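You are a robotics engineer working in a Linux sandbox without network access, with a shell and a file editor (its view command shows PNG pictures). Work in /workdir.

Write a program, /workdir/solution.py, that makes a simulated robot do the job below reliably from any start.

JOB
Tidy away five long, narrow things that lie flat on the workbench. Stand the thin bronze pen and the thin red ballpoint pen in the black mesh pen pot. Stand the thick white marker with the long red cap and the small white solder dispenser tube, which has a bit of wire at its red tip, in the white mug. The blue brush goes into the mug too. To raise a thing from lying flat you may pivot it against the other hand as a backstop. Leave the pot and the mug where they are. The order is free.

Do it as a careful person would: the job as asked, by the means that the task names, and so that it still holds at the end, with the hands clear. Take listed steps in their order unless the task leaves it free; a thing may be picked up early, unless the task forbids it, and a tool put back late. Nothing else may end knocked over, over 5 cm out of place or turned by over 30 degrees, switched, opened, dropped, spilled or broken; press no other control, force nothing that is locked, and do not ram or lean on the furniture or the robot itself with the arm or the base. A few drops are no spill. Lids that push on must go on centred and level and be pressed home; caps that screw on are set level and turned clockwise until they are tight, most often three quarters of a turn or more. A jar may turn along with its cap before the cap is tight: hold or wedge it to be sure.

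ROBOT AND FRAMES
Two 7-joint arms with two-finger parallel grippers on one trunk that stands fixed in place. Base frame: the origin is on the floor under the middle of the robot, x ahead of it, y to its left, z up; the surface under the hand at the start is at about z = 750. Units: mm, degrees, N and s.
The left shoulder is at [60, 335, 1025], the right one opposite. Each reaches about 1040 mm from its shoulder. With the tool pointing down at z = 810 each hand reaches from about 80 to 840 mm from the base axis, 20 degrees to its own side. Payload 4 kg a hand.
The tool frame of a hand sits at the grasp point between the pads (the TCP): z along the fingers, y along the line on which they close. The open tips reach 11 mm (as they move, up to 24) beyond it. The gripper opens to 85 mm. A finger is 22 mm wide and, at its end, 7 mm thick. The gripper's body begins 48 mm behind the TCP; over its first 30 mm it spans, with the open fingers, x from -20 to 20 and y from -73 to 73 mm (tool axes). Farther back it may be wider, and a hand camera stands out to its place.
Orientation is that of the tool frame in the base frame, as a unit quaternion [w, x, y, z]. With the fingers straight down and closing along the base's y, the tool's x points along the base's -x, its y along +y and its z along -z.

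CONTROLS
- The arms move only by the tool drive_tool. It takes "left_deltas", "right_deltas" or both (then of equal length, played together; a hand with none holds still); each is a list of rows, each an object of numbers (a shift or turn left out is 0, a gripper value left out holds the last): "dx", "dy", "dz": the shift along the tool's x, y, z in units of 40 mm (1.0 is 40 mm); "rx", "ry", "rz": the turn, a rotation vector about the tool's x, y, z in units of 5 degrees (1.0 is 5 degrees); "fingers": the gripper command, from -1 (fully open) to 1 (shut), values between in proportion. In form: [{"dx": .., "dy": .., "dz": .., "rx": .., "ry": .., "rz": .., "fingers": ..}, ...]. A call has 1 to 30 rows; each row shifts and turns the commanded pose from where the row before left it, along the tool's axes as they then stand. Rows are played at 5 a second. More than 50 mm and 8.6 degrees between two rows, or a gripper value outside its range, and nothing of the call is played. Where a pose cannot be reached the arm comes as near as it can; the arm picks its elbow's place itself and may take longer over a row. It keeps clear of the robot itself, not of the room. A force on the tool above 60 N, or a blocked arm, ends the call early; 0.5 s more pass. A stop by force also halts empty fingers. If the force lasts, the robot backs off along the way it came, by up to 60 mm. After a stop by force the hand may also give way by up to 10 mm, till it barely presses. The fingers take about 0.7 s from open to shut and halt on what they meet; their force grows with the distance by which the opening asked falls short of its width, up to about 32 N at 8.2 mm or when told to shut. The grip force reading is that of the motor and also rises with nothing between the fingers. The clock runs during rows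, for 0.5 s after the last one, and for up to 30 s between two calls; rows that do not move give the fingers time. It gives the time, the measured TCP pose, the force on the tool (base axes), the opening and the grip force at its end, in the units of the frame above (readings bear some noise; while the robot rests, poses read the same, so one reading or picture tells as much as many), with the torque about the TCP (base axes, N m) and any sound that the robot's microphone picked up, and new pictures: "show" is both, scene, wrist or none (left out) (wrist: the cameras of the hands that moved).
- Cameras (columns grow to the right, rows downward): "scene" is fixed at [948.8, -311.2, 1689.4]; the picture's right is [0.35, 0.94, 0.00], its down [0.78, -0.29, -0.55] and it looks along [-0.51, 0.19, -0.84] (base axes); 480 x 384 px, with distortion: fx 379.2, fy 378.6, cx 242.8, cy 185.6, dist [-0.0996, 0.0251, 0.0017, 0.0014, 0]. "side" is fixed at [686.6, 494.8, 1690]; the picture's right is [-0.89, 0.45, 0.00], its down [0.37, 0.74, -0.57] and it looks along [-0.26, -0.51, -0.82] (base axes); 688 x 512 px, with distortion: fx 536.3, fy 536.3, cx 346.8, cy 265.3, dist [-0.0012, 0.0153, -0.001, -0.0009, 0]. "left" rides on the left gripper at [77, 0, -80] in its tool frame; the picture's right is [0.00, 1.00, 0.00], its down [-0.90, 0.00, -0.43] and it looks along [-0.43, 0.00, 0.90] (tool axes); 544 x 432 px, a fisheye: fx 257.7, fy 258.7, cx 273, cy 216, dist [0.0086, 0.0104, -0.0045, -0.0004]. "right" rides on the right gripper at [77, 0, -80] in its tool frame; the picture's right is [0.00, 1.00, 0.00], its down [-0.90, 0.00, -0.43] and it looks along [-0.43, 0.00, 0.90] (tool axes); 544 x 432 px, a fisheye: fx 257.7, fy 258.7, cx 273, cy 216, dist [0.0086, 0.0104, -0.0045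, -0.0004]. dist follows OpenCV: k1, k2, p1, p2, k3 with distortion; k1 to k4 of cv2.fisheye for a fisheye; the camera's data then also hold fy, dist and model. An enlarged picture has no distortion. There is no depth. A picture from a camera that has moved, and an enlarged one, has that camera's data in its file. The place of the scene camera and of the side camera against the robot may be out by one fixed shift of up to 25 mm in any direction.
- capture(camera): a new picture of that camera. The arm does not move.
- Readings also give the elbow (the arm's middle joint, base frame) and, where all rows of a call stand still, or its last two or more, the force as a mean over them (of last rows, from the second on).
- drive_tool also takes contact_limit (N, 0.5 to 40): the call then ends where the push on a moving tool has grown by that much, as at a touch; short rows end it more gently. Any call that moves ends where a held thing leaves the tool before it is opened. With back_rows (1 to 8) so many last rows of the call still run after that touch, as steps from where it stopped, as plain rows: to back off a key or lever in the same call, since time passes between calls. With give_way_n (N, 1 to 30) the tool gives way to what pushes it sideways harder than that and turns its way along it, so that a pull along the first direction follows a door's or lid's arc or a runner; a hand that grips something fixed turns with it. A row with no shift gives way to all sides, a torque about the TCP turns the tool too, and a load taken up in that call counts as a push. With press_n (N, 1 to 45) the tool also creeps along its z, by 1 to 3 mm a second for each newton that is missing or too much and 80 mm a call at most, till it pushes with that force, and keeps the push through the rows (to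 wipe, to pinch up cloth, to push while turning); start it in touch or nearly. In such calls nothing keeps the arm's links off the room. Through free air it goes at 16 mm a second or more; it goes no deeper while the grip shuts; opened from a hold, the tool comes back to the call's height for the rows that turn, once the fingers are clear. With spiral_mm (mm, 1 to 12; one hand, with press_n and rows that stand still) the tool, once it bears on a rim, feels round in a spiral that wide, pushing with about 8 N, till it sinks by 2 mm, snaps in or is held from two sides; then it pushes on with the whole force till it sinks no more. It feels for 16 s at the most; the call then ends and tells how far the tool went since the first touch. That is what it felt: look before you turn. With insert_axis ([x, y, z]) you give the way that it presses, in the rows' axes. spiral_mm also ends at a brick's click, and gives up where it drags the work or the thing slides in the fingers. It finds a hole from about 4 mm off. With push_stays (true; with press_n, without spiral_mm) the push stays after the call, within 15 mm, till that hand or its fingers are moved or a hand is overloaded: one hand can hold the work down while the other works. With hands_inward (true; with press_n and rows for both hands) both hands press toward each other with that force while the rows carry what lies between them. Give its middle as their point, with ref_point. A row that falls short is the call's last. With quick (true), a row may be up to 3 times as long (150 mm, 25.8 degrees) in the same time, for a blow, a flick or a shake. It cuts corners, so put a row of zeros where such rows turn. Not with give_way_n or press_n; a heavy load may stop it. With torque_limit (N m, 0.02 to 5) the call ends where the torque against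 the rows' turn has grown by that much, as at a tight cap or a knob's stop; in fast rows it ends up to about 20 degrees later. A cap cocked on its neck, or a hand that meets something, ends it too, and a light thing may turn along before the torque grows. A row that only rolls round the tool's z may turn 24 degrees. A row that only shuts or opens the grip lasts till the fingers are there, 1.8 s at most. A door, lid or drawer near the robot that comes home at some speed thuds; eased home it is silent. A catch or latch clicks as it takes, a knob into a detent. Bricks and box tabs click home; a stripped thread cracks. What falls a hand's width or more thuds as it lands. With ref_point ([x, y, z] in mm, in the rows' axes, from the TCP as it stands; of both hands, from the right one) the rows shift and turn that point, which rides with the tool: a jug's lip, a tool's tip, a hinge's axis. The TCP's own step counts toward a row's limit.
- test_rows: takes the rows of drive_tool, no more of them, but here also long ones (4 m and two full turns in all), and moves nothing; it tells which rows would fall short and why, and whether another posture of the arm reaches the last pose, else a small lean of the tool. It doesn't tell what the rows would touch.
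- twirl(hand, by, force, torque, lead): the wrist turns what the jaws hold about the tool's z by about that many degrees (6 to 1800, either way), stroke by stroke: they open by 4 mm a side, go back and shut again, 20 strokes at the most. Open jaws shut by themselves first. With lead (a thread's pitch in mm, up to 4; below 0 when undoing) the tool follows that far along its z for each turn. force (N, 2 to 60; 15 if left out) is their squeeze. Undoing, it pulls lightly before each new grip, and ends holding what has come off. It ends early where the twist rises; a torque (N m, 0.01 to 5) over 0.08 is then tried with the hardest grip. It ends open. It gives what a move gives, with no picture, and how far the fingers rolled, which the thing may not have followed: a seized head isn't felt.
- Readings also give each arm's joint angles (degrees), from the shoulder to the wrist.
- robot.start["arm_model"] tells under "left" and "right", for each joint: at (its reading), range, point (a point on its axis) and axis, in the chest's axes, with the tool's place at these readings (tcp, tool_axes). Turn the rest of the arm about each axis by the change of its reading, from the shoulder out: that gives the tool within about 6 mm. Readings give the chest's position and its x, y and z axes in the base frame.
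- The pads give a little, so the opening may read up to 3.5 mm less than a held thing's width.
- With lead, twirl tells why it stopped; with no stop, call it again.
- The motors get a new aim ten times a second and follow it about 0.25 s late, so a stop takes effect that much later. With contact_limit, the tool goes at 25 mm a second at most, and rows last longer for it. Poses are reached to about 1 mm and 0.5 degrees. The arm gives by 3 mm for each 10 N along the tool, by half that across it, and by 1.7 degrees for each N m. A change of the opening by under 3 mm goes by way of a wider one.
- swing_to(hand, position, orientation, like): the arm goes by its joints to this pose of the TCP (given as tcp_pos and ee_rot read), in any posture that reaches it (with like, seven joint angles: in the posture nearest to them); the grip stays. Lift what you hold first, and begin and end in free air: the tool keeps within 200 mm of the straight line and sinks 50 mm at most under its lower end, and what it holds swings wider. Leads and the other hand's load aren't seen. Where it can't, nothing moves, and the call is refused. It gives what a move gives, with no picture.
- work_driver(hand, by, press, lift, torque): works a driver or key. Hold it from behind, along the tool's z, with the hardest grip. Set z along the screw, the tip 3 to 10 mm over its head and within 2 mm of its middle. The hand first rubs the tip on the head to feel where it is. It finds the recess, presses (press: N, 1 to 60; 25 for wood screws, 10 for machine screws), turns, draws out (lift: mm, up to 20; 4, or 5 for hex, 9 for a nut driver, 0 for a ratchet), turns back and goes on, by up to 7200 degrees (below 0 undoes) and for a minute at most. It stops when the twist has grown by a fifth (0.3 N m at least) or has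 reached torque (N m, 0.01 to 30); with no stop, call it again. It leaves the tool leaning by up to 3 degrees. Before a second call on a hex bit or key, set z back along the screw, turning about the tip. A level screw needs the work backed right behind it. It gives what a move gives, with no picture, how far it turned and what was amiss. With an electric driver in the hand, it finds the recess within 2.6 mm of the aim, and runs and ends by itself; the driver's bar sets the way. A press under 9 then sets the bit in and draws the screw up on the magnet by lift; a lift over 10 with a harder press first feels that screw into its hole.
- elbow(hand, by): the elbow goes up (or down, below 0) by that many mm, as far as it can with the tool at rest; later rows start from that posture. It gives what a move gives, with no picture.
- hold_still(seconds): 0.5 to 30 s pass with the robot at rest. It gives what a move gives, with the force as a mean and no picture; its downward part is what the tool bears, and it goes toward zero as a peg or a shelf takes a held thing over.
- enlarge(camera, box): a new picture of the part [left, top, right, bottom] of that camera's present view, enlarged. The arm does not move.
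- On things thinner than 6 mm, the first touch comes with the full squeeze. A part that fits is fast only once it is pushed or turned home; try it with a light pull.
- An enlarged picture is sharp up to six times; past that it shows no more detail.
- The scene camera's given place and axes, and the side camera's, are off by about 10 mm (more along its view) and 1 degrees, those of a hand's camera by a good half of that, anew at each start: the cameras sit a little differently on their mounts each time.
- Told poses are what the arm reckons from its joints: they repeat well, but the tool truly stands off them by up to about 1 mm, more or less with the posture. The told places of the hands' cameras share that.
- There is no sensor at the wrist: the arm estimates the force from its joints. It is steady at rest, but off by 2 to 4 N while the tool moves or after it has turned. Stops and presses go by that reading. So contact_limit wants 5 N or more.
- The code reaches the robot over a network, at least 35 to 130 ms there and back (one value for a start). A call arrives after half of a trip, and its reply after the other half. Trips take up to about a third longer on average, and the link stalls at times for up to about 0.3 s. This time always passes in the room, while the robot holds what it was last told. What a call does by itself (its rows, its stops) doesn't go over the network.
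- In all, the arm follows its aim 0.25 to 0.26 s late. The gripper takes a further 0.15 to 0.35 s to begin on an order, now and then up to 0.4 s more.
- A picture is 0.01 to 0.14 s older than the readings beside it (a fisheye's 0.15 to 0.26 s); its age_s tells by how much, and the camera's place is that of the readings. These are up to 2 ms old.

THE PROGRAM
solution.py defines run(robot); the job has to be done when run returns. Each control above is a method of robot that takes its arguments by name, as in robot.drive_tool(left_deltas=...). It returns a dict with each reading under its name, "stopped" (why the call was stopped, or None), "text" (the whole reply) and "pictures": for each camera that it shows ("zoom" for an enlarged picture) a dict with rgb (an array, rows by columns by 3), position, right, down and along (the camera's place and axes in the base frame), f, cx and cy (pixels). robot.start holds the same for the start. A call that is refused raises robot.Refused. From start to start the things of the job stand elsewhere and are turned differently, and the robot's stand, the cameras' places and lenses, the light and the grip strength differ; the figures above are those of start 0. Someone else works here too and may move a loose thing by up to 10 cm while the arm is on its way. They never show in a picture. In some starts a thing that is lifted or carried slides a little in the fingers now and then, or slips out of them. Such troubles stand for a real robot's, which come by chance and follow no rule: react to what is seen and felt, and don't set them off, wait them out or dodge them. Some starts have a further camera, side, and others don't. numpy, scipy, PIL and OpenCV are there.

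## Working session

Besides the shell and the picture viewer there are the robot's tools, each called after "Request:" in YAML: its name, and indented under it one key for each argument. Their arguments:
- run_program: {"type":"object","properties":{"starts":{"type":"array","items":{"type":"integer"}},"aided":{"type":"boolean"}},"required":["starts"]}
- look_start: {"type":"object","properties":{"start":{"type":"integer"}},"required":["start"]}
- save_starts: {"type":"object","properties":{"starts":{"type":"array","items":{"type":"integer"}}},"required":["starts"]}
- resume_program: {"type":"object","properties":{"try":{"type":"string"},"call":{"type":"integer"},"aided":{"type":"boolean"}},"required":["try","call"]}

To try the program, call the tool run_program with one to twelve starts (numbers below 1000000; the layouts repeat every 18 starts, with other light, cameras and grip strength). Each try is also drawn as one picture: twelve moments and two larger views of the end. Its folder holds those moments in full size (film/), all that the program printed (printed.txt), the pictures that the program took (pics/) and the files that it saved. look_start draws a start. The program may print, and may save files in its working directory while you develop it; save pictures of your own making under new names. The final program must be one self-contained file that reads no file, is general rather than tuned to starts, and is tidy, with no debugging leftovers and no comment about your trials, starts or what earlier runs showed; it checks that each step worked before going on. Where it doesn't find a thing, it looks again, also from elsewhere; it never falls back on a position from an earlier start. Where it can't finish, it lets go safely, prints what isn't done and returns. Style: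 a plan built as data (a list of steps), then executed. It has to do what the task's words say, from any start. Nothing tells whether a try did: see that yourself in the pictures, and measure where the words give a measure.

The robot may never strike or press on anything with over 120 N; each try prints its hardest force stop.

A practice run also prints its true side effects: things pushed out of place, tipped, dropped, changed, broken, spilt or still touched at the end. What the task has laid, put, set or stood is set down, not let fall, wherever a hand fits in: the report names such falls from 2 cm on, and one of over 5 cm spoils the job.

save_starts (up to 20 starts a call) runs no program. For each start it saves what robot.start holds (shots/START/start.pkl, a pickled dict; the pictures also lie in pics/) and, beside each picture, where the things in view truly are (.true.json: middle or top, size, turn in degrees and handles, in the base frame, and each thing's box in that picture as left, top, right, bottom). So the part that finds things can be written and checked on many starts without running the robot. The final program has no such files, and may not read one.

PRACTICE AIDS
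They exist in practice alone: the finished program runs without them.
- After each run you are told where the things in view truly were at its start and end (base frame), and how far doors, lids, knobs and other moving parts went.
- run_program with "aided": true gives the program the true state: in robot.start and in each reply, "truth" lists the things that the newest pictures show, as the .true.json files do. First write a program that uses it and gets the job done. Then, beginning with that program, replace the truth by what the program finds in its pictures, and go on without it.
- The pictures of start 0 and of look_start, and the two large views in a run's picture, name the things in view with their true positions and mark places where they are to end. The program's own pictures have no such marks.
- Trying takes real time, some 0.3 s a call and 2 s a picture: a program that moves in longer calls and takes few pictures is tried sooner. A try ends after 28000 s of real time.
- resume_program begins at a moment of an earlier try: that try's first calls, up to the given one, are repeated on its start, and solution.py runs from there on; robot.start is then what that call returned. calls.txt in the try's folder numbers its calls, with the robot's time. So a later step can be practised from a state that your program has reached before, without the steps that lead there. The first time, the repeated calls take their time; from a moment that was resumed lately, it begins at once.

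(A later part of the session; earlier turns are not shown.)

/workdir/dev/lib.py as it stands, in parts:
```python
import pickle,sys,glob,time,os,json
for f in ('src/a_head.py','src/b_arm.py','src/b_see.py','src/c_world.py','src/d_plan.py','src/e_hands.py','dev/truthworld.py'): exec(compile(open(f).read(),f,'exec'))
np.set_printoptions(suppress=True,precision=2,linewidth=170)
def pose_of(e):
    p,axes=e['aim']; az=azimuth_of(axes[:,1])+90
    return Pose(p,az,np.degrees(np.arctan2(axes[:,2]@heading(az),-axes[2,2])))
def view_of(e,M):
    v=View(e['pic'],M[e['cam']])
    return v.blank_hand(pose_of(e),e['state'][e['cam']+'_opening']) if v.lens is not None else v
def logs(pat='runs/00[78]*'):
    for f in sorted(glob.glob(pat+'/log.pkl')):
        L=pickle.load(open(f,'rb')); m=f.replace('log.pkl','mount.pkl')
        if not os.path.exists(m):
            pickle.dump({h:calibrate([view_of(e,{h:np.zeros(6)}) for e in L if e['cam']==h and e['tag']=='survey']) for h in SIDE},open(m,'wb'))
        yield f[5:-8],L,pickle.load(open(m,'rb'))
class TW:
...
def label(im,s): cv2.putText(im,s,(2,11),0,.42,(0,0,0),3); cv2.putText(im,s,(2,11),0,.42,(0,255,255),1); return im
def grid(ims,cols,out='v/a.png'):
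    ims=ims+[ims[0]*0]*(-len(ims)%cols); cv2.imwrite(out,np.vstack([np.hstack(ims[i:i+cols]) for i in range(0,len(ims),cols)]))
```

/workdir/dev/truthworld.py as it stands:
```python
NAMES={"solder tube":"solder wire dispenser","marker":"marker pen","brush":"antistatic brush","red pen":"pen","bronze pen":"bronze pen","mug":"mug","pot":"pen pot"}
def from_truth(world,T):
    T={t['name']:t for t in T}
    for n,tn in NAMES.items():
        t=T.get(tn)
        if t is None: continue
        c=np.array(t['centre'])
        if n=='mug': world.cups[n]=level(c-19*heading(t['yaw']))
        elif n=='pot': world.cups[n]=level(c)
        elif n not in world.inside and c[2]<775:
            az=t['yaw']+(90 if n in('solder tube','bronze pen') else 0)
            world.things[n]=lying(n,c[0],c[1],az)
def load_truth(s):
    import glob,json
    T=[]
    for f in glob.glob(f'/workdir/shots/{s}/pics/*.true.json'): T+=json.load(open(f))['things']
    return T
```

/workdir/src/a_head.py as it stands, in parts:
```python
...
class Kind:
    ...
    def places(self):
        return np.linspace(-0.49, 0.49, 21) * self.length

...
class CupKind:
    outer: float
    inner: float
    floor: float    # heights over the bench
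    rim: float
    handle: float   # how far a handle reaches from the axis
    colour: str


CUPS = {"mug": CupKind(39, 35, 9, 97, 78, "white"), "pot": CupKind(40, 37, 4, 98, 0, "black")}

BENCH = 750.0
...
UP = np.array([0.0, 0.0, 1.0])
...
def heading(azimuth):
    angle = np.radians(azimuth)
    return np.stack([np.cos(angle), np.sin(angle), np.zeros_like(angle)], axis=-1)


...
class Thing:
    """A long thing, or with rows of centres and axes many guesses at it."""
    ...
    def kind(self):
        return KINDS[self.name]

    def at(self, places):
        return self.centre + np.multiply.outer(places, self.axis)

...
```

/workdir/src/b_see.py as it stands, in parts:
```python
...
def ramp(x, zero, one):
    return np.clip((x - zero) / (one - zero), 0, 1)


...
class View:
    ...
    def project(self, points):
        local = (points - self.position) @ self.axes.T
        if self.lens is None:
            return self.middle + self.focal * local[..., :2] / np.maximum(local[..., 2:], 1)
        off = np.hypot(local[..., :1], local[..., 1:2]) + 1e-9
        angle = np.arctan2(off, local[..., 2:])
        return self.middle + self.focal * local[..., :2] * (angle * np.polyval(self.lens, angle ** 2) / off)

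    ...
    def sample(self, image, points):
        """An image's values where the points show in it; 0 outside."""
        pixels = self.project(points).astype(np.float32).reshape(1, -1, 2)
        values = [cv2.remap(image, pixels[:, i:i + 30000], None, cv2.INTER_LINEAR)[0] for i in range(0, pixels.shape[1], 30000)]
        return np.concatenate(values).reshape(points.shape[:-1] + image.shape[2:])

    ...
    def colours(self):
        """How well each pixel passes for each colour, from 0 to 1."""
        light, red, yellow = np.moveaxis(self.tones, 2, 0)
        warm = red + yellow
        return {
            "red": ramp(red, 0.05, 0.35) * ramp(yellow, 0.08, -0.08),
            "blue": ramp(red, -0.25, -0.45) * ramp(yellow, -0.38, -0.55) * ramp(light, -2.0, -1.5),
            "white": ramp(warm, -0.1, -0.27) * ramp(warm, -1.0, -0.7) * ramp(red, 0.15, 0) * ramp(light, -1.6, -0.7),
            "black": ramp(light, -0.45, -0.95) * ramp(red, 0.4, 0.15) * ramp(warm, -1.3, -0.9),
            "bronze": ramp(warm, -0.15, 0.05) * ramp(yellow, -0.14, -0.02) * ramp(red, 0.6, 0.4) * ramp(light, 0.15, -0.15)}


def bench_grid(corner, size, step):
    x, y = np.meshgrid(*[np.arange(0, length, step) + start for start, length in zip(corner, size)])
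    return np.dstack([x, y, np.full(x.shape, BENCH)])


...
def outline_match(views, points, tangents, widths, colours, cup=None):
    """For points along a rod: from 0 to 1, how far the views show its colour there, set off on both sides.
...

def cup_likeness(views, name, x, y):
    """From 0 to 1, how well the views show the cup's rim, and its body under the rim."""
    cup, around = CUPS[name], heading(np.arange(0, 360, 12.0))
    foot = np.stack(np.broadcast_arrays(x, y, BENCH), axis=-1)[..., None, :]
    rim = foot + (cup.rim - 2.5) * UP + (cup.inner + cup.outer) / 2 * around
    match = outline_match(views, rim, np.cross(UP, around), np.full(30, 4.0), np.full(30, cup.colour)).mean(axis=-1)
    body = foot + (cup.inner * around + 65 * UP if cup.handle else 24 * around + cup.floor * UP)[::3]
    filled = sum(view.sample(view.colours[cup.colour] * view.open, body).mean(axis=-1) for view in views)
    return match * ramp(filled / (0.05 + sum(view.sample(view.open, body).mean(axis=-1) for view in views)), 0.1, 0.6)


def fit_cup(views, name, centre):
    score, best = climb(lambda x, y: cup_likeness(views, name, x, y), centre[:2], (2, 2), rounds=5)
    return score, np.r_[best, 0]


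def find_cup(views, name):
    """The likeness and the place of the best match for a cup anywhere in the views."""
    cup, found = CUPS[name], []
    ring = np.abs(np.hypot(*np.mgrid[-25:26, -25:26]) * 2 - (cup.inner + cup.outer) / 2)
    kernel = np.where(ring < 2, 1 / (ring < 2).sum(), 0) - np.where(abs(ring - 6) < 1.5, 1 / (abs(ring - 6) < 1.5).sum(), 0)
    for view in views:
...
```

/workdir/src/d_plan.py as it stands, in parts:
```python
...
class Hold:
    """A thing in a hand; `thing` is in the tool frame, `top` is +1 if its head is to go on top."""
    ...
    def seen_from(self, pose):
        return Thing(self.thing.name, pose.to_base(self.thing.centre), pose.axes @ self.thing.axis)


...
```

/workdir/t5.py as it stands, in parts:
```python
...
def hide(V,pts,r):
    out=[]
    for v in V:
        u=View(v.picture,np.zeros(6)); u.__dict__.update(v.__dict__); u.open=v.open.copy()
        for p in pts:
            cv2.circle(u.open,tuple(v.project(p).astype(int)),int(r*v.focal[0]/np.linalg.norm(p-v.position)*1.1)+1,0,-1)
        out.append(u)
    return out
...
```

```bash
cd /workdir; export OMP_NUM_THREADS=1; python - <<'E'
s=open('src/b_see.py').read()
a=s.index('def cup_likeness'); b=s.index('def fit_cup')
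s=s[:a]+'''def cup_likeness(views, name, x, y):
    """From 0 to 1, how well the views show the cup's rim, and under it the mug's wall or the mesh pot's solid base."""
    cup, around = CUPS[name], heading(np.arange(0, 360, 12.0))
    foot = np.stack(np.broadcast_arrays(x, y, BENCH), axis=-1)[..., None, :]
    rim = foot + (cup.rim - 1) * UP + (cup.inner + cup.outer + 1) / 2 * around
    match = outline_match(views, rim, np.cross(UP, around), np.full(30, 4.0), np.full(30, cup.colour)).mean(axis=-1)
    total, weight = 0, 0.05
    for view in views:
        if cup.mesh:
            points, beyond = [foot + (cup.outer + step) * around + cup.floor * UP for step in (-6, 4)]
            step = np.linalg.norm(view.sample(view.tones, points) - view.sample(view.tones, beyond), axis=-1)
            shown = view.sample(view.colours[cup.colour], points) * ramp(step, 0.15, 0.5)
        else:
            points = foot + cup.inner * around + 65 * UP
            shown = view.sample(view.colours[cup.colour], points)
        seen = view.sample(view.open, points)
        total, weight = total + (shown * seen).mean(axis=-1), weight + seen.mean(axis=-1)
    return np.sqrt(match * ramp(total / weight, 0.15, 0.9)) if cup.mesh else match * ramp(total / weight, 0.1, 0.6)


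'''+s[b:]
s=s.replace('''            "black": ramp(light, -0.45, -0.95)''','''            "dark": ramp(light, -0.1, -0.5) * ramp(red, 0.3, 0.15) * ramp(warm, -1.1, -0.8),
            "black": ramp(light, -0.45, -0.95)''')
open('src/b_see.py','w').write(s)
s=open('src/a_head.py').read()
s=s.replace('''    colour: str


CUPS = {"mug": CupKind(39, 35, 9, 97, 78, "white"), "pot": CupKind(40, 37, 4, 98, 0, "black")}''','''    colour: str
    mesh: bool


CUPS = {"mug": CupKind(39, 35, 9, 98, 78, "white", False), "pot": CupKind(40, 37, 4, 97, 0, "dark", True)}''')
open('src/a_head.py','w').write(s)
E
cat > t12.py <<'E'
exec(open('dev/lib.py').read())
exec(open('t5.py').read().split('for r,L,M')[0].split('ims=[]')[1])
for r,L,M in logs():
    S=[e for e in L if e['tag']=='survey']; V=[view_of(e,M) for e in S]; w=TW(sum((e['truth'] for e in S),[])); print(r,end=' ')
    for n in CUPS:
        t=time.time(); s,c=find_cup(V,n); t=time.time()-t; s2,c2=find_cup(hide(V,[w.cups[n]+z*UP for z in(755,800,845)],48),n); print(f'{n} {s:.2f}/{s2:.2f}',(c-w.cups[n])[:2].round(1),c2[:2].round(),f'{t:.1f}s',end=' | ')
    print()
    for e in L:
        if e['tag']=='over':
            n='pot' if 'pen' in e['name'] else 'mug'; s,c=fit_cup([view_of(e,M)],n,w.cups[n]); print(f'   {n} {s:.2f}',(c-w.cups[n])[:2].round(1),end='')
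    print()
E
timeout 550 python t12.py
```

```text
007_start0 mug 0.53/0.19 [-0.8 -0.4] [ 695. -648.] 1.1s | pot 0.61/0.32 [1.8 0.5] [ 696. -632.] 1.1s | 
   mug 0.57 [-1.1  0.3]   pot 0.80 [2.  0.2]   pot 0.68 [ 5.2 -2. ]
008_start1 mug 0.76/0.08 [-0.9 -1.5] [ 630. -335.] 1.0s | pot 0.63/0.29 [-0.6 -0.7] [828. 307.] 0.9s | 
   mug 0.69 [-0.8 -2.3]   mug 0.74 [-0.8 -2.9]   mug 0.68 [-0.6 -2.5]   pot 0.76 [ 0.8 -2.5]   pot 0.68 [-1.7  2.6]
008_start2 mug 0.60/0.09 [-0.9 -1.8] [310. 273.] 1.3s | pot 0.69/0.36 [ 0.  -0.7] [ 706. -583.] 1.2s | 
   mug 0.65 [-0.3 -3.8]   mug 0.74 [-1.2 -4. ]   pot 0.66 [-0.8  4.8]   pot 0.71 [ 4.1 -0.3]
008_start3 mug 0.59/0.10 [0.4 0.7] [ 652. -225.] 1.3s | pot 0.63/0.36 [-0.6 -1. ] [ 631. -591.] 1.2s | 
   mug 0.40 [-1.5  0.5]   mug 0.59 [2.3 0.3]   pot 0.78 [2.8 0.3]   pot 0.69 [ 1.5 -1.2]
008_start5 mug 0.58/0.10 [ 0.4 -0.1] [ 260. -142.] 1.2s | pot 0.60/0.31 [-0.1  2.1] [ 723. -581.] 1.1s | 
   mug 0.58 [0.3 0.5]   mug 0.73 [1.7 0.8]   mug 0.53 [2.  2.9]   pot 0.80 [1.1 3.3]   pot 0.69 [ 2.  -1.8]
008_start7 mug 0.55/0.11 [-1.6 -1. ] [267. 339.] 1.1s | pot 0.60/0.33 [-0.4  0. ] [ 632. -591.] 1.1s | 
   mug 0.71 [-2.9 -2.6]   pot 0.67 [0.  0.5]   pot 0.65 [ 2.5 -2. ]
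008_start9 mug 0.71/0.12 [-1.1 -1.7] [ 261. -139.] 0.9s | pot 0.73/0.31 [-1.1 -1.6] [ 664. -637.] 0.8s | 
   mug 0.65 [-2.  -0.9]   mug 0.76 [-2.  -1.1]   mug 0.54 [-2.5 -1.8]   pot 0.80 [0.2 0.5]   pot 0.78 [3.2 0.2]
```

```bash
cd /workdir; export OMP_NUM_THREADS=1; sed -i 's/CupKind(39, 35, 9, 98, 78/CupKind(39, 35, 9, 99, 78/; s/CupKind(40, 37, 4, 97, 0/CupKind(40, 37, 4, 99, 0/' src/a_head.py
cat > t13.py <<'E'
exec(open('dev/lib.py').read())
def disc(r): return cv2.getStructuringElement(cv2.MORPH_ELLIPSE,(2*r+1,2*r+1))
def masks(v):
    light,red,yellow=np.moveaxis(v.tones,2,0)
    local=cv2.medianBlur(np.uint8(np.clip(170+80*light,0,255)),15)/80-170/80
    wood=(light>-0.75)&(light>local-0.22)&(abs(red)<0.2)&(red+yellow>-0.3-1.2*np.maximum(light,0))&(yellow<0.35)
    wood=cv2.morphologyEx(np.uint8(wood),cv2.MORPH_OPEN,disc(2))
    n,lab,st,_=cv2.connectedComponentsWithStats(1-wood); wood=wood|(st[:,4]<8)[lab]
    mat=(light<-1.2)&(red+yellow<-0.9)&(abs(light-cv2.blur(light,(7,7)))<0.25)
    mat=cv2.morphologyEx(np.uint8(mat),cv2.MORPH_OPEN,disc(12))
    return wood,mat
ims=[]
for r,L,M in logs('runs/008_start[1279]'):
    S=[e for e in L if e['tag']=='survey']
    for k in (0,1,3):
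        v=view_of(S[k],M); w,m=masks(v); im=v.rgb[...,::-1].copy()
        im[w>0]=im[w>0]*.5+np.array([0,110,0]); im[m>0]=im[m>0]*.5+np.array([110,110,0]); ims.append(label(im,r))
grid(ims,3)
E
python t13.py
```

```text
(no output)
```

View /workdir/v/a.png

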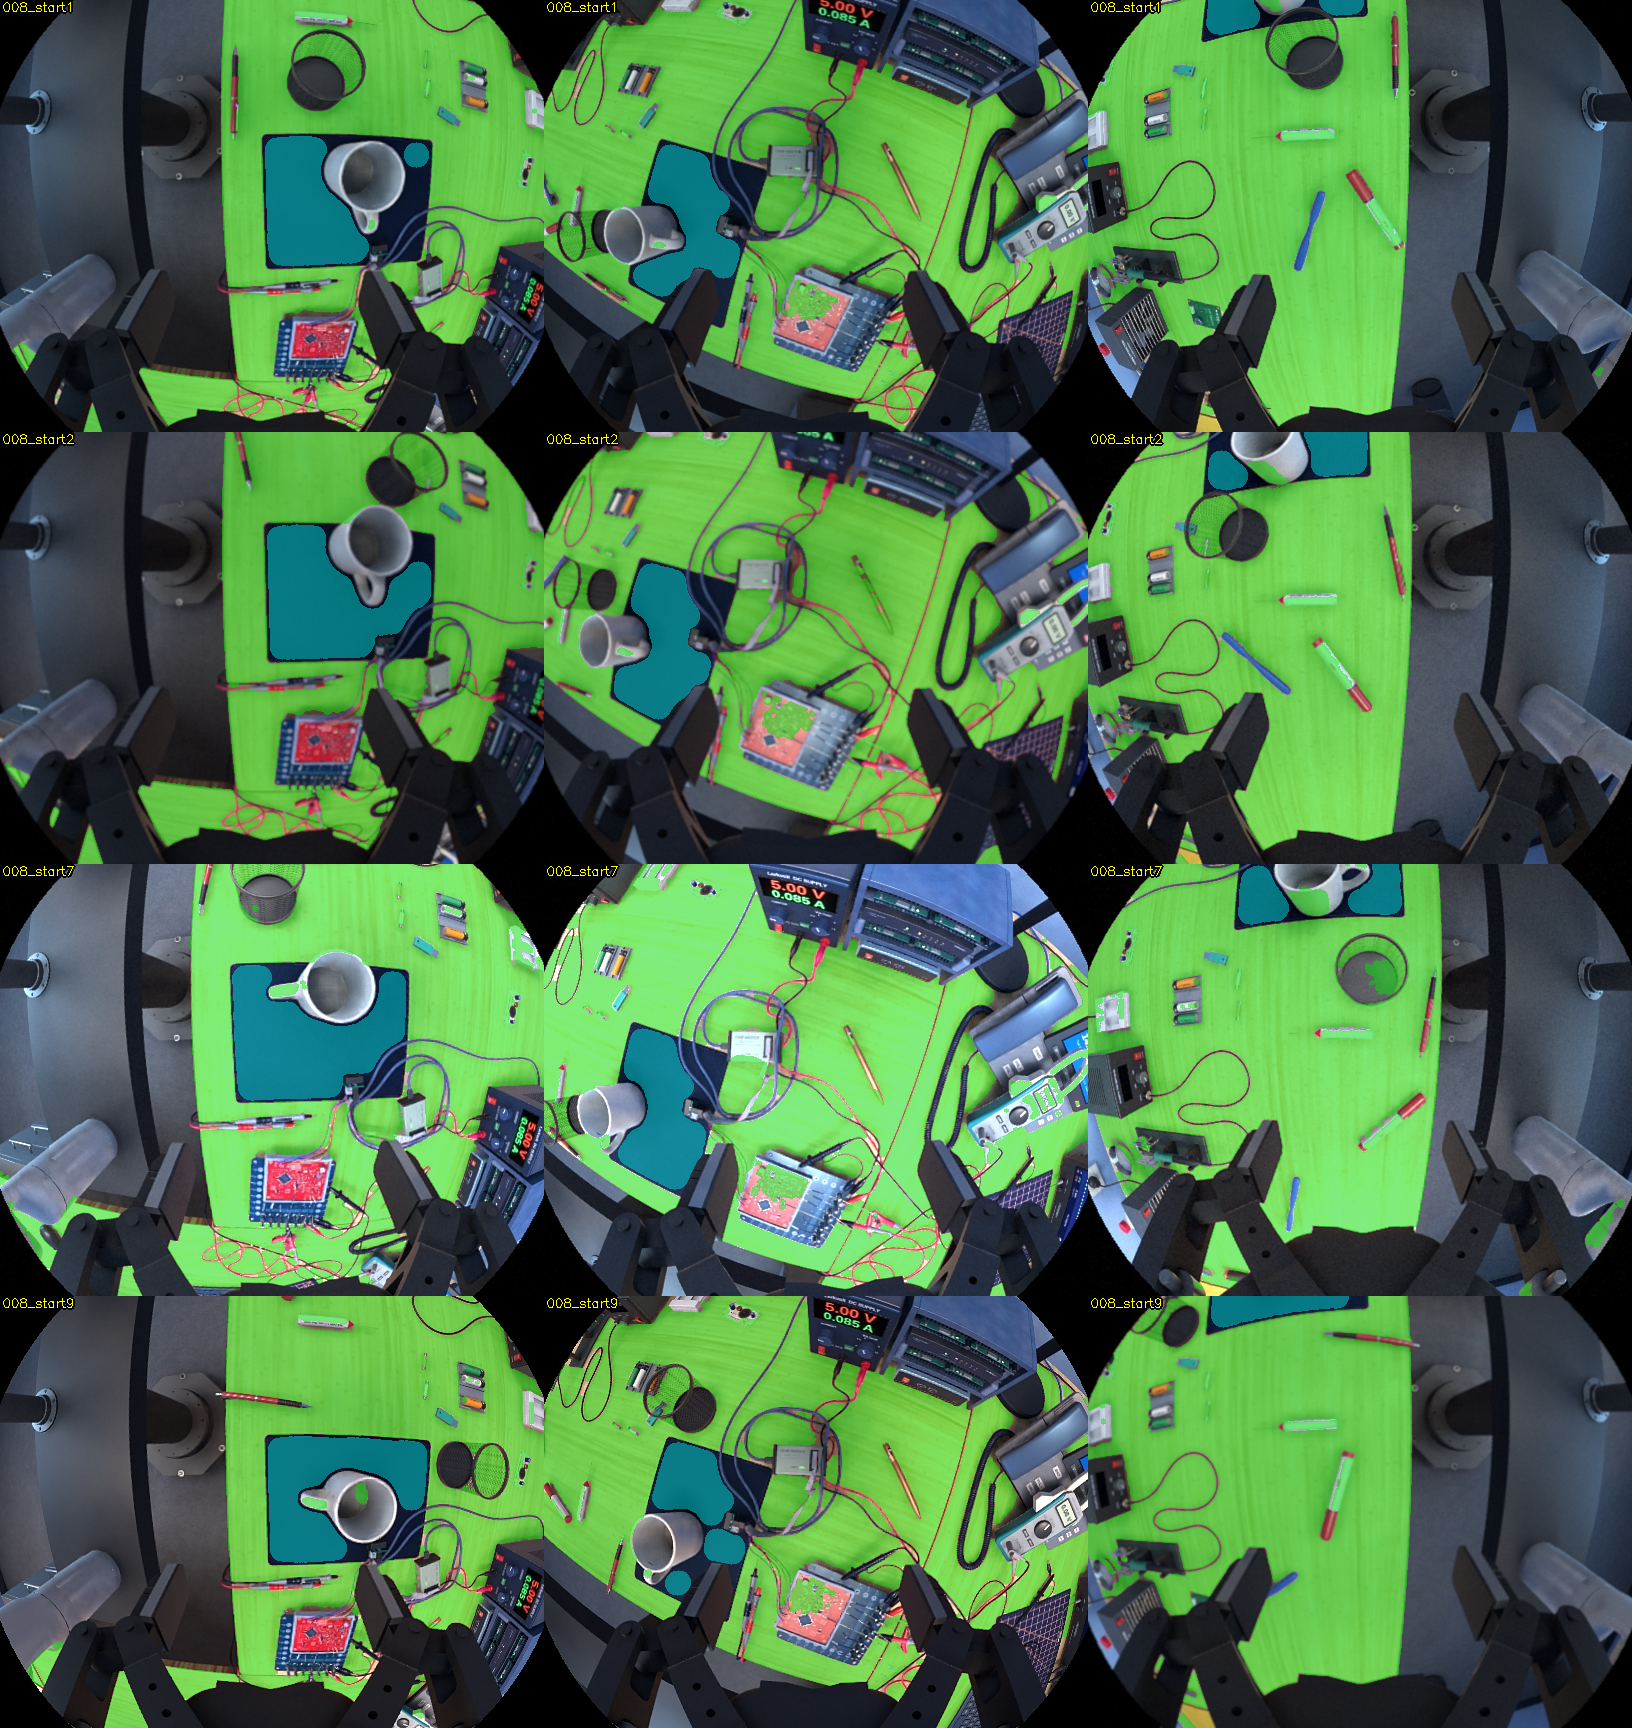

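```bash
cd /workdir; export OMP_NUM_THREADS=1; cat > t13.py <<'E'
exec(open('dev/lib.py').read())
def disc(r): return cv2.getStructuringElement(cv2.MORPH_ELLIPSE,(2*r+1,2*r+1))
def masks(v):
    light,red,yellow=np.moveaxis(v.tones,2,0)
    d=v.tones-(cv2.medianBlur(np.uint8(np.clip(128+100*v.tones,0,255)),21)-127.5)/100
    d=cv2.GaussianBlur(d,None,.7)
    wood=(light>-0.75)&(d[...,0]>-0.2)&(abs(red)<0.2)&(red+yellow>-0.3-1.2*np.maximum(light,0))&(yellow<0.35)&(d[...,1]+d[...,2]+0.6*np.minimum(d[...,0],0)+.8*np.maximum(d[...,0],0)>-0.085)
    wood=cv2.morphologyEx(np.uint8(wood),cv2.MORPH_OPEN,disc(2))
    n,lab,st,_=cv2.connectedComponentsWithStats(1-wood); wood=wood|(st[:,4]<6)[lab]
    mat=(light<-1.2)&(red+yellow<-0.9)&(abs(light-cv2.blur(light,(7,7)))<0.25)
    mat=cv2.morphologyEx(np.uint8(mat),cv2.MORPH_OPEN,disc(9))
    return wood,mat
ims=[]
for r,L,M in logs('runs/008_start[1279]'):
    S=[e for e in L if e['tag']=='survey']; V=[view_of(e,M) for e in S]; D=[]
    for v in V:
        w,m=masks(v); b=np.uint8(((w>0)|(cv2.dilate(m,disc(5))>0))&(v.open>0)); b[[0,-1]]=0; b[:,[0,-1]]=0; D.append(cv2.distanceTransform(b,cv2.DIST_L2,3))
    for z in (3,30):
        g=bench_grid((250,-620),(700,1240),2.)+z*UP
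        c=np.max([v.sample(d,g)*np.linalg.norm(g-v.position,axis=2)/v.focal[0] for v,d in zip(V,D)],0)
        im=cv2.applyColorMap(np.uint8(np.clip(c*8,0,255)),cv2.COLORMAP_VIRIDIS); im[c<1]=0; ims.append(label(im[::-1].copy(),f'{r} {z}'))
grid(ims,4)
E
python t13.py
```

```text
(no output)
```

View /workdir/v/a.png

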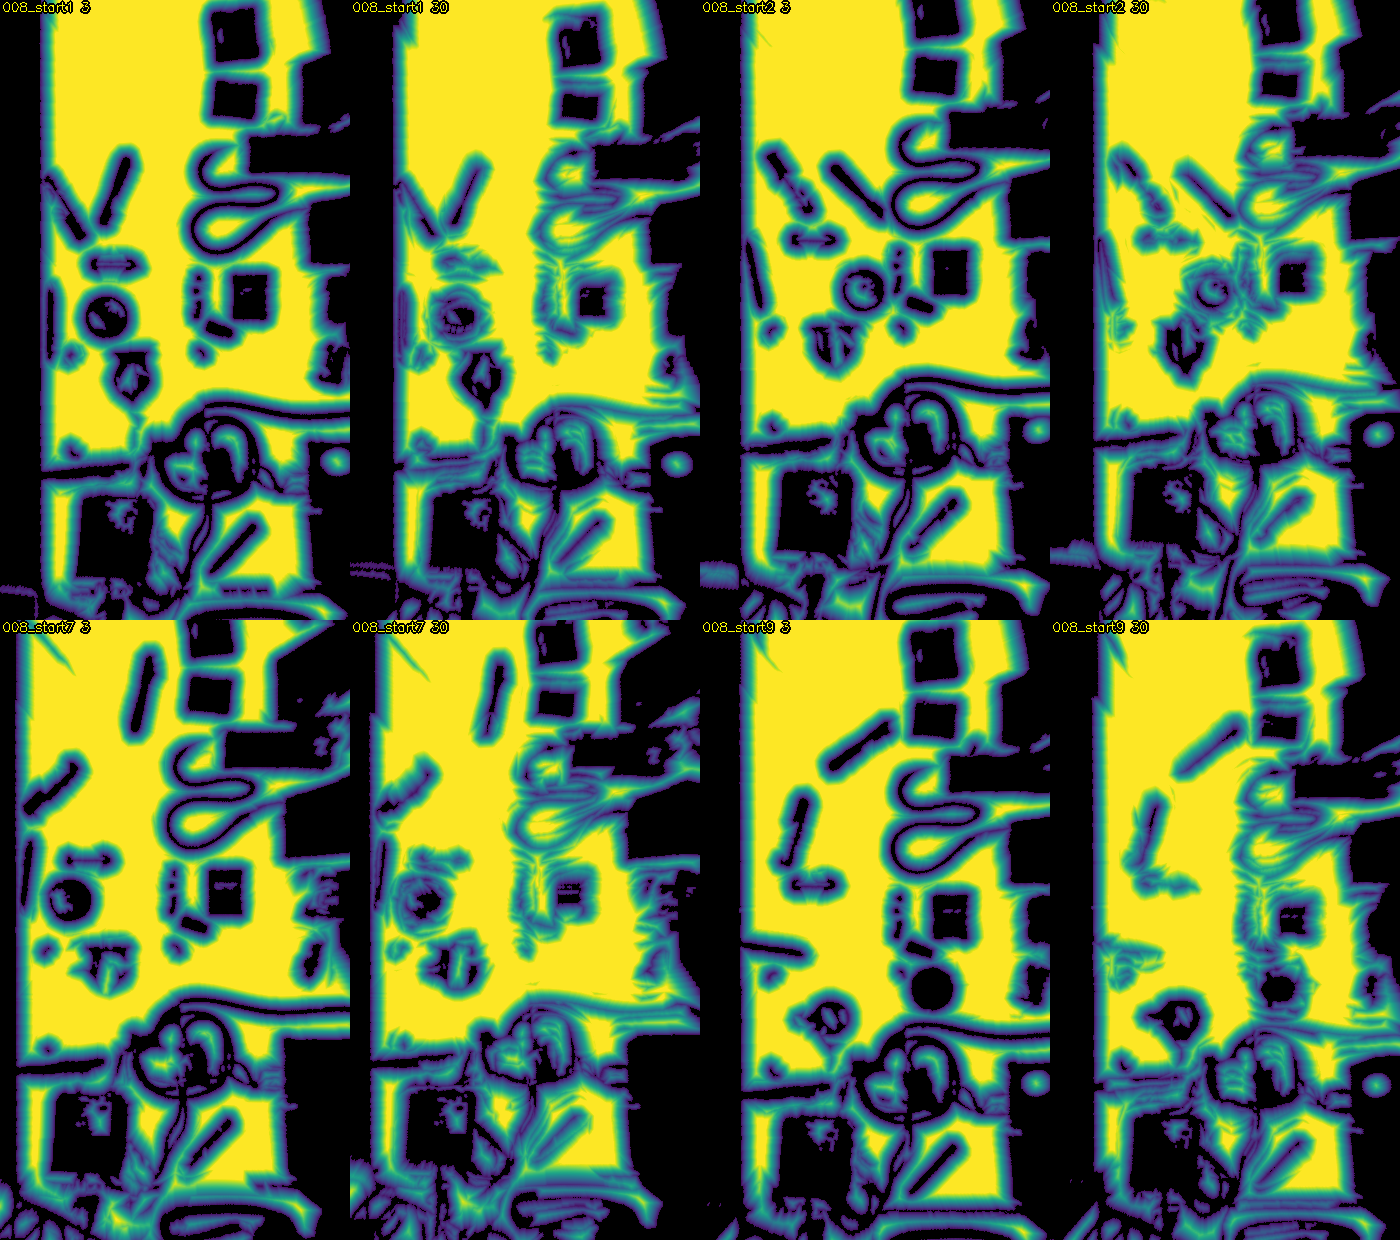

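```bash
cd /workdir; export OMP_NUM_THREADS=1; cat > t14.py <<'E'
exec(open('dev/lib.py').read())
ims=[]
for r,L,M in logs('runs/008_start[159]'):
    for e in L:
        if e['tag'] in('lifted','over'):
            v=view_of(e,M); c,a,top=e['hold']; P=pose_of(e); t=Hold('x',Thing(e['name'],c,a),top).seen_from(P); im=v.rgb[...,::-1].copy()
            k=t.kind
            for pl in sorted({p for q in k.parts for p in q[:2]}|{-k.length/2,k.length/2}):
                u=v.project(t.at(pl)).astype(int); cv2.line(im,(u[0]+28,u[1]),(u[0]+45,u[1]),(0,255,0),1)
            ims.append(label(cv2.resize(im[70:430,213:333],None,fx=1.35,fy=1.35),e['tag']+' '+e['name'][:6]))
grid(ims,10)
E
python t14.py
```

```text
(no output)
```

View /workdir/v/a.png

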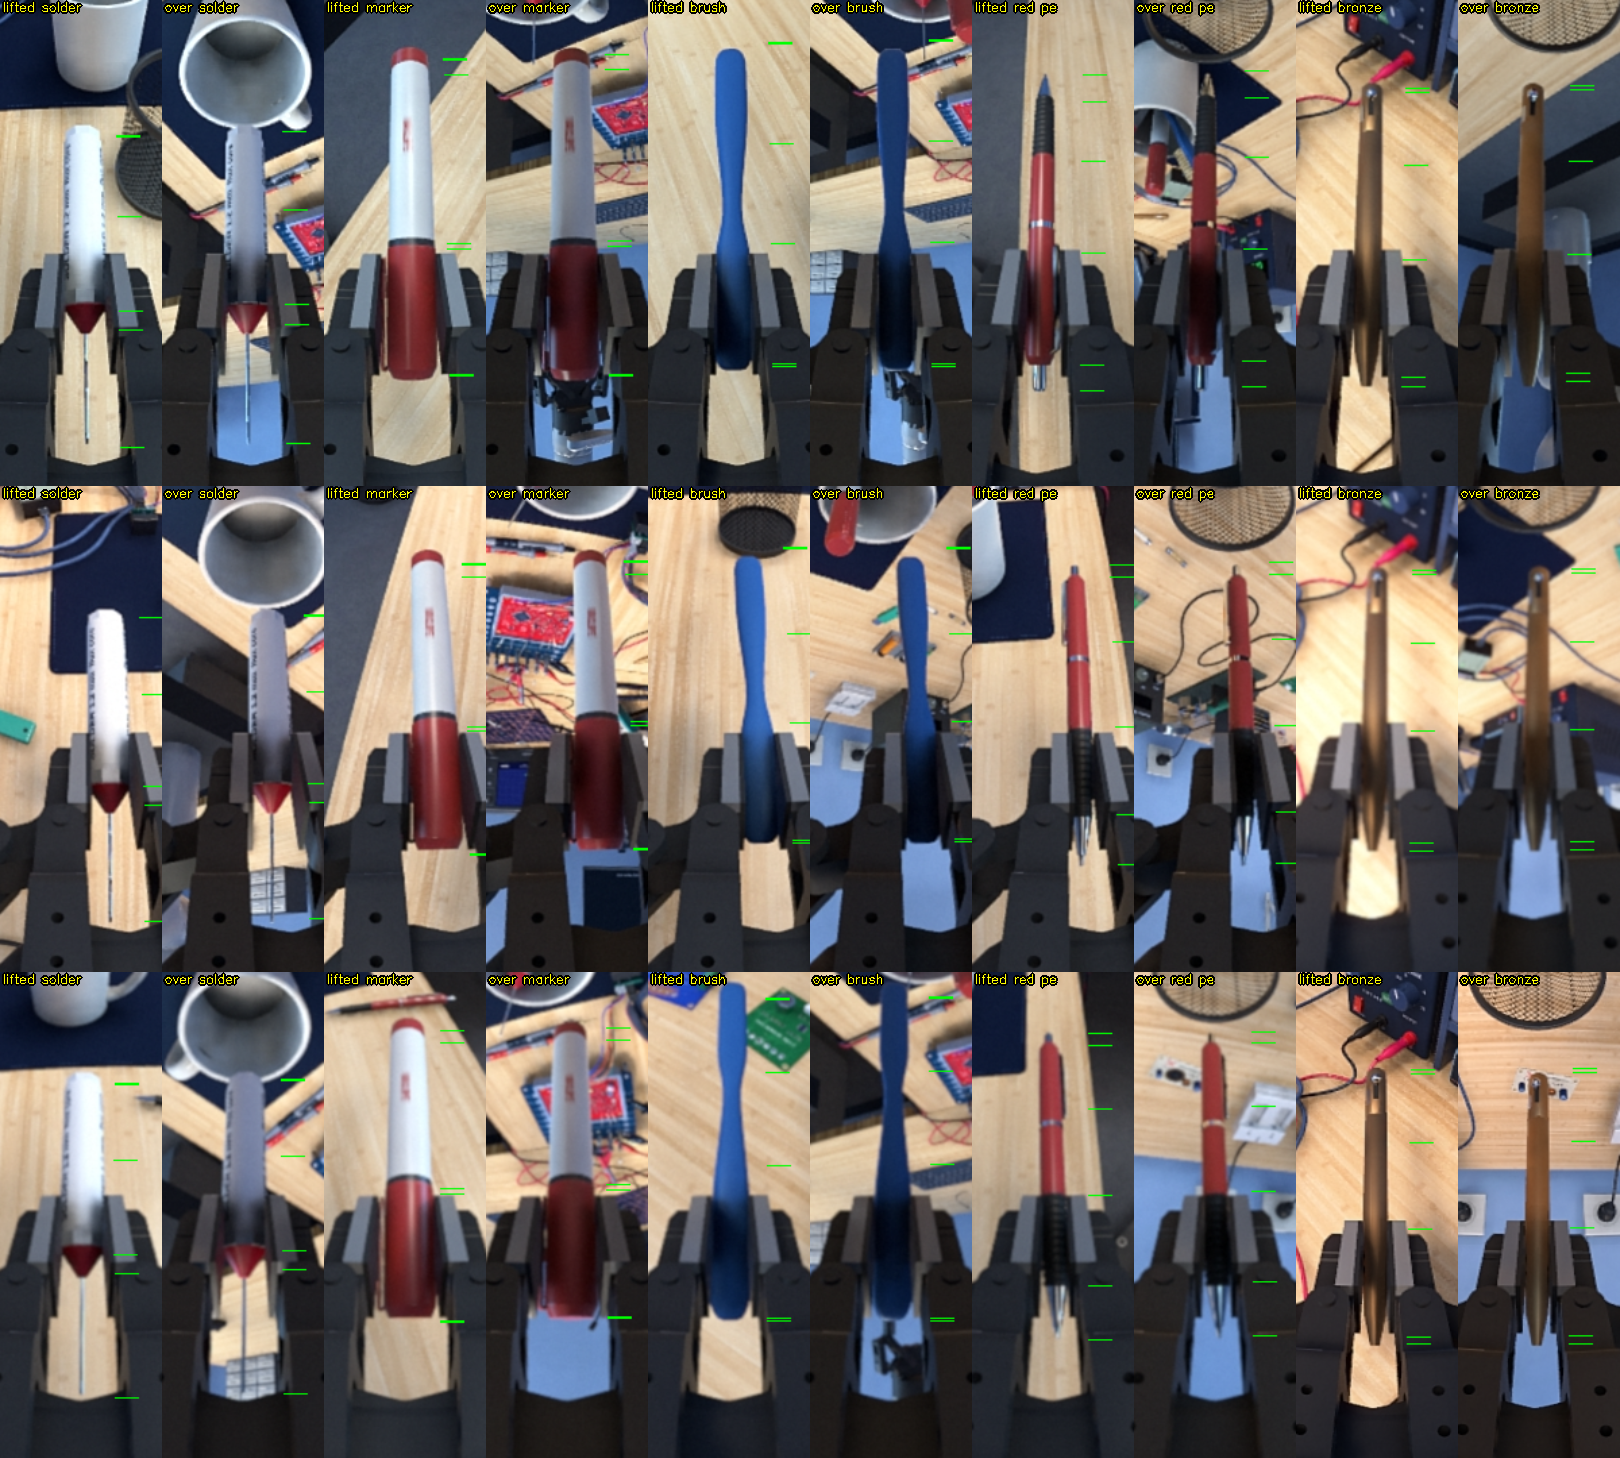

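```bash
cd /workdir; export OMP_NUM_THREADS=1; cat > t15.py <<'E'
exec(open('dev/lib.py').read())
def foot_scores(view,tool,hold,grip,mode):
    th,top=hold.thing,hold.top; kind=th.kind
    first,last,width,colour=kind.parts[0 if top>0 else -1]; end=first if top>0 else last
    back=np.arange(-13,32,2.); places=end+top*back
    pl,wd,col,part=kind.marks; idx=np.abs(places[:,None]-pl[part>=0]).argmin(1); wd,col=wd[idx],col[idx]
    down=-top*th.axis; out=np.cross(down,[0,1,0]); out*=-np.sign(out[0])
    d=np.arange(-30,30.1,1)/np.sqrt(2); turn=d/abs(end-grip)
    axes=-top*(np.outer(np.cos(turn),down)+np.outer(np.sin(turn),out)); 
    pts=th.at(grip)+axes[:,None]*(places-grip-top*(-d[:,None])*-1)[...,None]
    p,R=tool; view.colours['any']=np.ones_like(view.open)
    m=outline_match([view],p+pts@R.T,(axes@R.T)[:,None],wd,col) ; m2=outline_match([view],p+pts@R.T,(axes@R.T)[:,None],wd,np.full(len(wd),'any'))
    return [(x[:,back>0].mean(1)*.5+.5*x[:,(back>0)&(back<12)].mean(1)-x[:,back<0].mean(1)) for x in (m,m2,(m+m2)/2)]
for r,L,M in logs('runs/00[78]*'):
    for e in L:
        if e['tag'] in('lifted','over'):
            v=view_of(e,M); v.open[:]=1; c,a,top=e['hold']; h=Hold('x',Thing(e['name'],c,a),top); st=e['state']; cam=e['cam']
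            tool=np.array(st[cam+'_tcp_pos']),Rotation.from_quat(np.roll(st[cam+'_ee_rot'],-1)).as_matrix()
            S=foot_scores(v,tool,h,-(c-np.array([-4,0,18]))@a,0)
            print(r[4:] if e['tag']=='lifted' else '   |',e['name'][:6],top,*[f'{s.argmax()-30:3d} {s.max():.2f} ' for s in S],end='\n' if e['tag']=='over' else '')
E
python t15.py
```

```text
start0 solder 1   8 0.70   14 0.67   11 0.68    | solder 1 -30 0.35  -30 0.30  -30 0.33 
start0 red pe 1 -28 0.03  -30 0.14  -30 0.08    | red pe 1 -30 0.02  -30 0.08  -30 0.05 
start0 bronze -1 -28 0.42   23 0.66    9 0.43    | bronze -1 -15 0.65  -22 0.15  -16 0.40 
start1 solder 1   2 0.31   16 0.12   16 0.18    | solder 1   7 0.37    7 0.37    7 0.37 
start1 marker 1  11 0.62   10 0.64   10 0.63    | marker 1  30 0.51   27 0.42   27 0.45 
start1 brush 1 -30 0.74  -30 0.80  -30 0.77    | brush 1 -22 0.73  -22 0.80  -22 0.76 
start1 red pe -1  -1 0.78   -9 0.58   -6 0.66    | red pe -1 -30 0.07  -30 0.08  -30 0.07 
start1 bronze -1  30 0.30  -30 0.53  -30 0.40    | bronze -1   5 0.60    2 0.70    5 0.65 
start2 solder 1   8 0.71   11 0.61   11 0.66    | solder 1  -6 0.63   -6 0.63   -6 0.63 
start2 brush -1 -17 0.44  -17 0.40  -17 0.42    | brush -1 -30 0.16   23 0.12   23 0.12 
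start2 red pe 1  30 0.55   23 0.67   30 0.57    | red pe 1  30 0.38  -29 0.64   30 0.49 
start2 bronze -1 -30 0.36  -19 0.41  -19 0.33    | bronze -1 -13 0.40  -15 0.44  -14 0.41 
start3 marker 1   9 0.64   -1 0.76   -7 0.70    | marker 1 -30 0.39  -17 -0.25  -17 0.03 
start3 brush 1  30 0.79  -29 0.70   30 0.62    | brush 1  30 0.70   30 0.35   30 0.53 
start3 red pe -1  16 0.61    1 0.64   15 0.52    | red pe -1  27 0.62   22 0.53   26 0.54 
start3 bronze -1 -30 0.43   29 0.56   30 0.40    | bronze -1 -30 0.27  -12 0.43  -13 0.31 
start5 solder 1  -1 0.80    3 0.80    0 0.80    | solder 1 -16 0.49  -16 0.49  -16 0.49 
start5 marker 1  -5 0.33   -4 0.46   -4 0.39    | marker 1  14 0.38   16 0.40   16 0.39 
start5 brush 1  30 0.51    3 0.73  -14 0.53    | brush 1 -30 0.35   30 0.52  -30 0.43 
start5 red pe 1 -21 0.80  -17 0.79  -19 0.78    | red pe 1 -30 0.58  -26 0.71  -27 0.62 
start5 bronze -1 -30 0.49  -30 0.55  -30 0.52    | bronze -1 -30 0.10   10 0.26   -4 0.16 
start7 marker -1  -9 0.77    1 0.68    1 0.72    | marker -1 -30 0.77   28 0.46   28 0.61 
start7 red pe -1 -26 0.48  -26 0.60  -26 0.54    | red pe -1  30 0.23  -30 0.19   30 0.13 
start7 bronze -1 -27 0.30  -18 0.44  -18 0.33    | bronze -1 -30 0.53  -30 0.39  -30 0.46 
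start9 solder 1 -18 0.22  -30 0.08  -30 0.12    | solder 1  -5 0.55   -5 0.53   -5 0.54 
start9 marker 1   3 0.21    9 0.01    5 0.10    | marker 1  20 0.41   28 0.63   27 0.52 
start9 brush -1  -5 0.59  -12 0.38   -5 0.46    | brush -1  16 0.81   15 0.81   15 0.81 
start9 red pe 1 -25 0.76  -23 0.81  -23 0.78    | red pe 1 -30 0.69  -28 0.64  -30 0.66 
start9 bronze -1 -27 0.34  -27 0.60  -27 0.47    | bronze -1 -21 0.52   15 0.57  -21 0.54 
```

```bash
cd /workdir; export OMP_NUM_THREADS=1; sed -i 's/out\*=-np.sign(out\[0\])/out*=np.sign(out[0])/' t15.py; python t15.py
```

```text
start0 solder 1   2 0.77    2 0.74    2 0.76    | solder 1 -20 0.81  -20 0.81  -20 0.81 
start0 red pe 1 -30 0.12  -30 0.27  -30 0.19    | red pe 1 -30 0.08   19 0.43   19 0.21 
start0 bronze -1 -16 0.45    1 0.63    1 0.43    | bronze -1  -3 0.54   29 0.59   29 0.36 
start1 solder 1   1 0.34   28 0.41   28 0.31    | solder 1   6 0.64    6 0.64    6 0.64 
start1 marker 1   1 0.60    2 0.72    2 0.65    | marker 1  -1 0.37   -1 0.35   -1 0.36 
start1 brush 1  -7 0.80   -6 0.73   -6 0.73    | brush 1  -3 0.66   -3 0.76   -3 0.71 
start1 red pe -1   0 0.77    3 0.63    0 0.65    | red pe -1 -20 0.46  -20 0.68  -20 0.57 
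start1 bronze -1 -12 0.39   -7 0.38   -7 0.37    | bronze -1   0 0.60    0 0.70    0 0.65 
start2 solder 1   1 0.81    1 0.54    1 0.67    | solder 1   3 0.68    3 0.68    3 0.68 
start2 brush -1   6 0.79   20 0.59    6 0.60    | brush -1 -18 0.31  -18 0.39  -18 0.35 
start2 red pe 1  -6 0.21   -2 0.60   -2 0.35    | red pe 1  -9 0.52   -6 0.72   -7 0.58 
start2 bronze -1 -11 0.39    4 0.58    4 0.34    | bronze -1  -8 0.42   -7 0.50   -7 0.46 
start3 marker 1  -1 0.64    0 0.76    0 0.69    | marker 1  -6 0.33   12 0.55   14 0.32 
start3 brush 1  -7 0.79   -2 0.68   -6 0.63    | brush 1  -8 0.80   -8 0.63   -8 0.71 
start3 red pe -1  -7 0.24    1 0.66    0 0.35    | red pe -1  20 0.21   23 0.44   23 0.32 
start3 bronze -1 -13 0.41    9 0.44   -5 0.40    | bronze -1 -20 0.74  -20 0.73  -20 0.73 
start5 solder 1   0 0.80    0 0.80    0 0.80    | solder 1  -5 0.60   -5 0.60   -5 0.60 
start5 marker 1   2 0.57    3 0.69    3 0.61    | marker 1   0 0.37    0 0.31    0 0.34 
start5 brush 1  -8 0.81    0 0.73   -4 0.53    | brush 1 -11 0.79   -9 0.53  -11 0.62 
start5 red pe 1  -4 0.73   -2 0.78   -3 0.73    | red pe 1  -9 0.24   -5 0.60   -9 0.41 
start5 bronze -1 -18 0.47    5 0.51    4 0.34    | bronze -1 -20 0.68  -15 0.68  -15 0.56 
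start7 marker -1   0 0.76    1 0.73    1 0.74    | marker -1  -4 0.77   12 0.55   -4 0.58 
start7 red pe -1  -8 0.56   -8 0.67   -8 0.61    | red pe -1  20 0.19  -29 0.69  -29 0.36 
start7 bronze -1 -19 0.19   -4 0.60   -4 0.36    | bronze -1 -21 0.79  -18 0.78  -20 0.71 
start9 solder 1   2 0.24   10 0.37   10 0.23    | solder 1   3 0.63    3 0.62    3 0.62 
start9 marker 1  11 0.25   18 0.52   15 0.26    | marker 1  -3 0.37   -6 0.57   -6 0.44 
start9 brush -1   2 0.75    5 0.68    4 0.64    | brush -1  -2 0.78   -2 0.73   -2 0.76 
start9 red pe 1  -3 0.74   -2 0.80   -2 0.75    | red pe 1  -5 0.68   -3 0.62   -4 0.62 
start9 bronze -1 -18 0.50   -6 0.46   -6 0.38    | bronze -1  -4 0.56   -2 0.53   -4 0.53 
```

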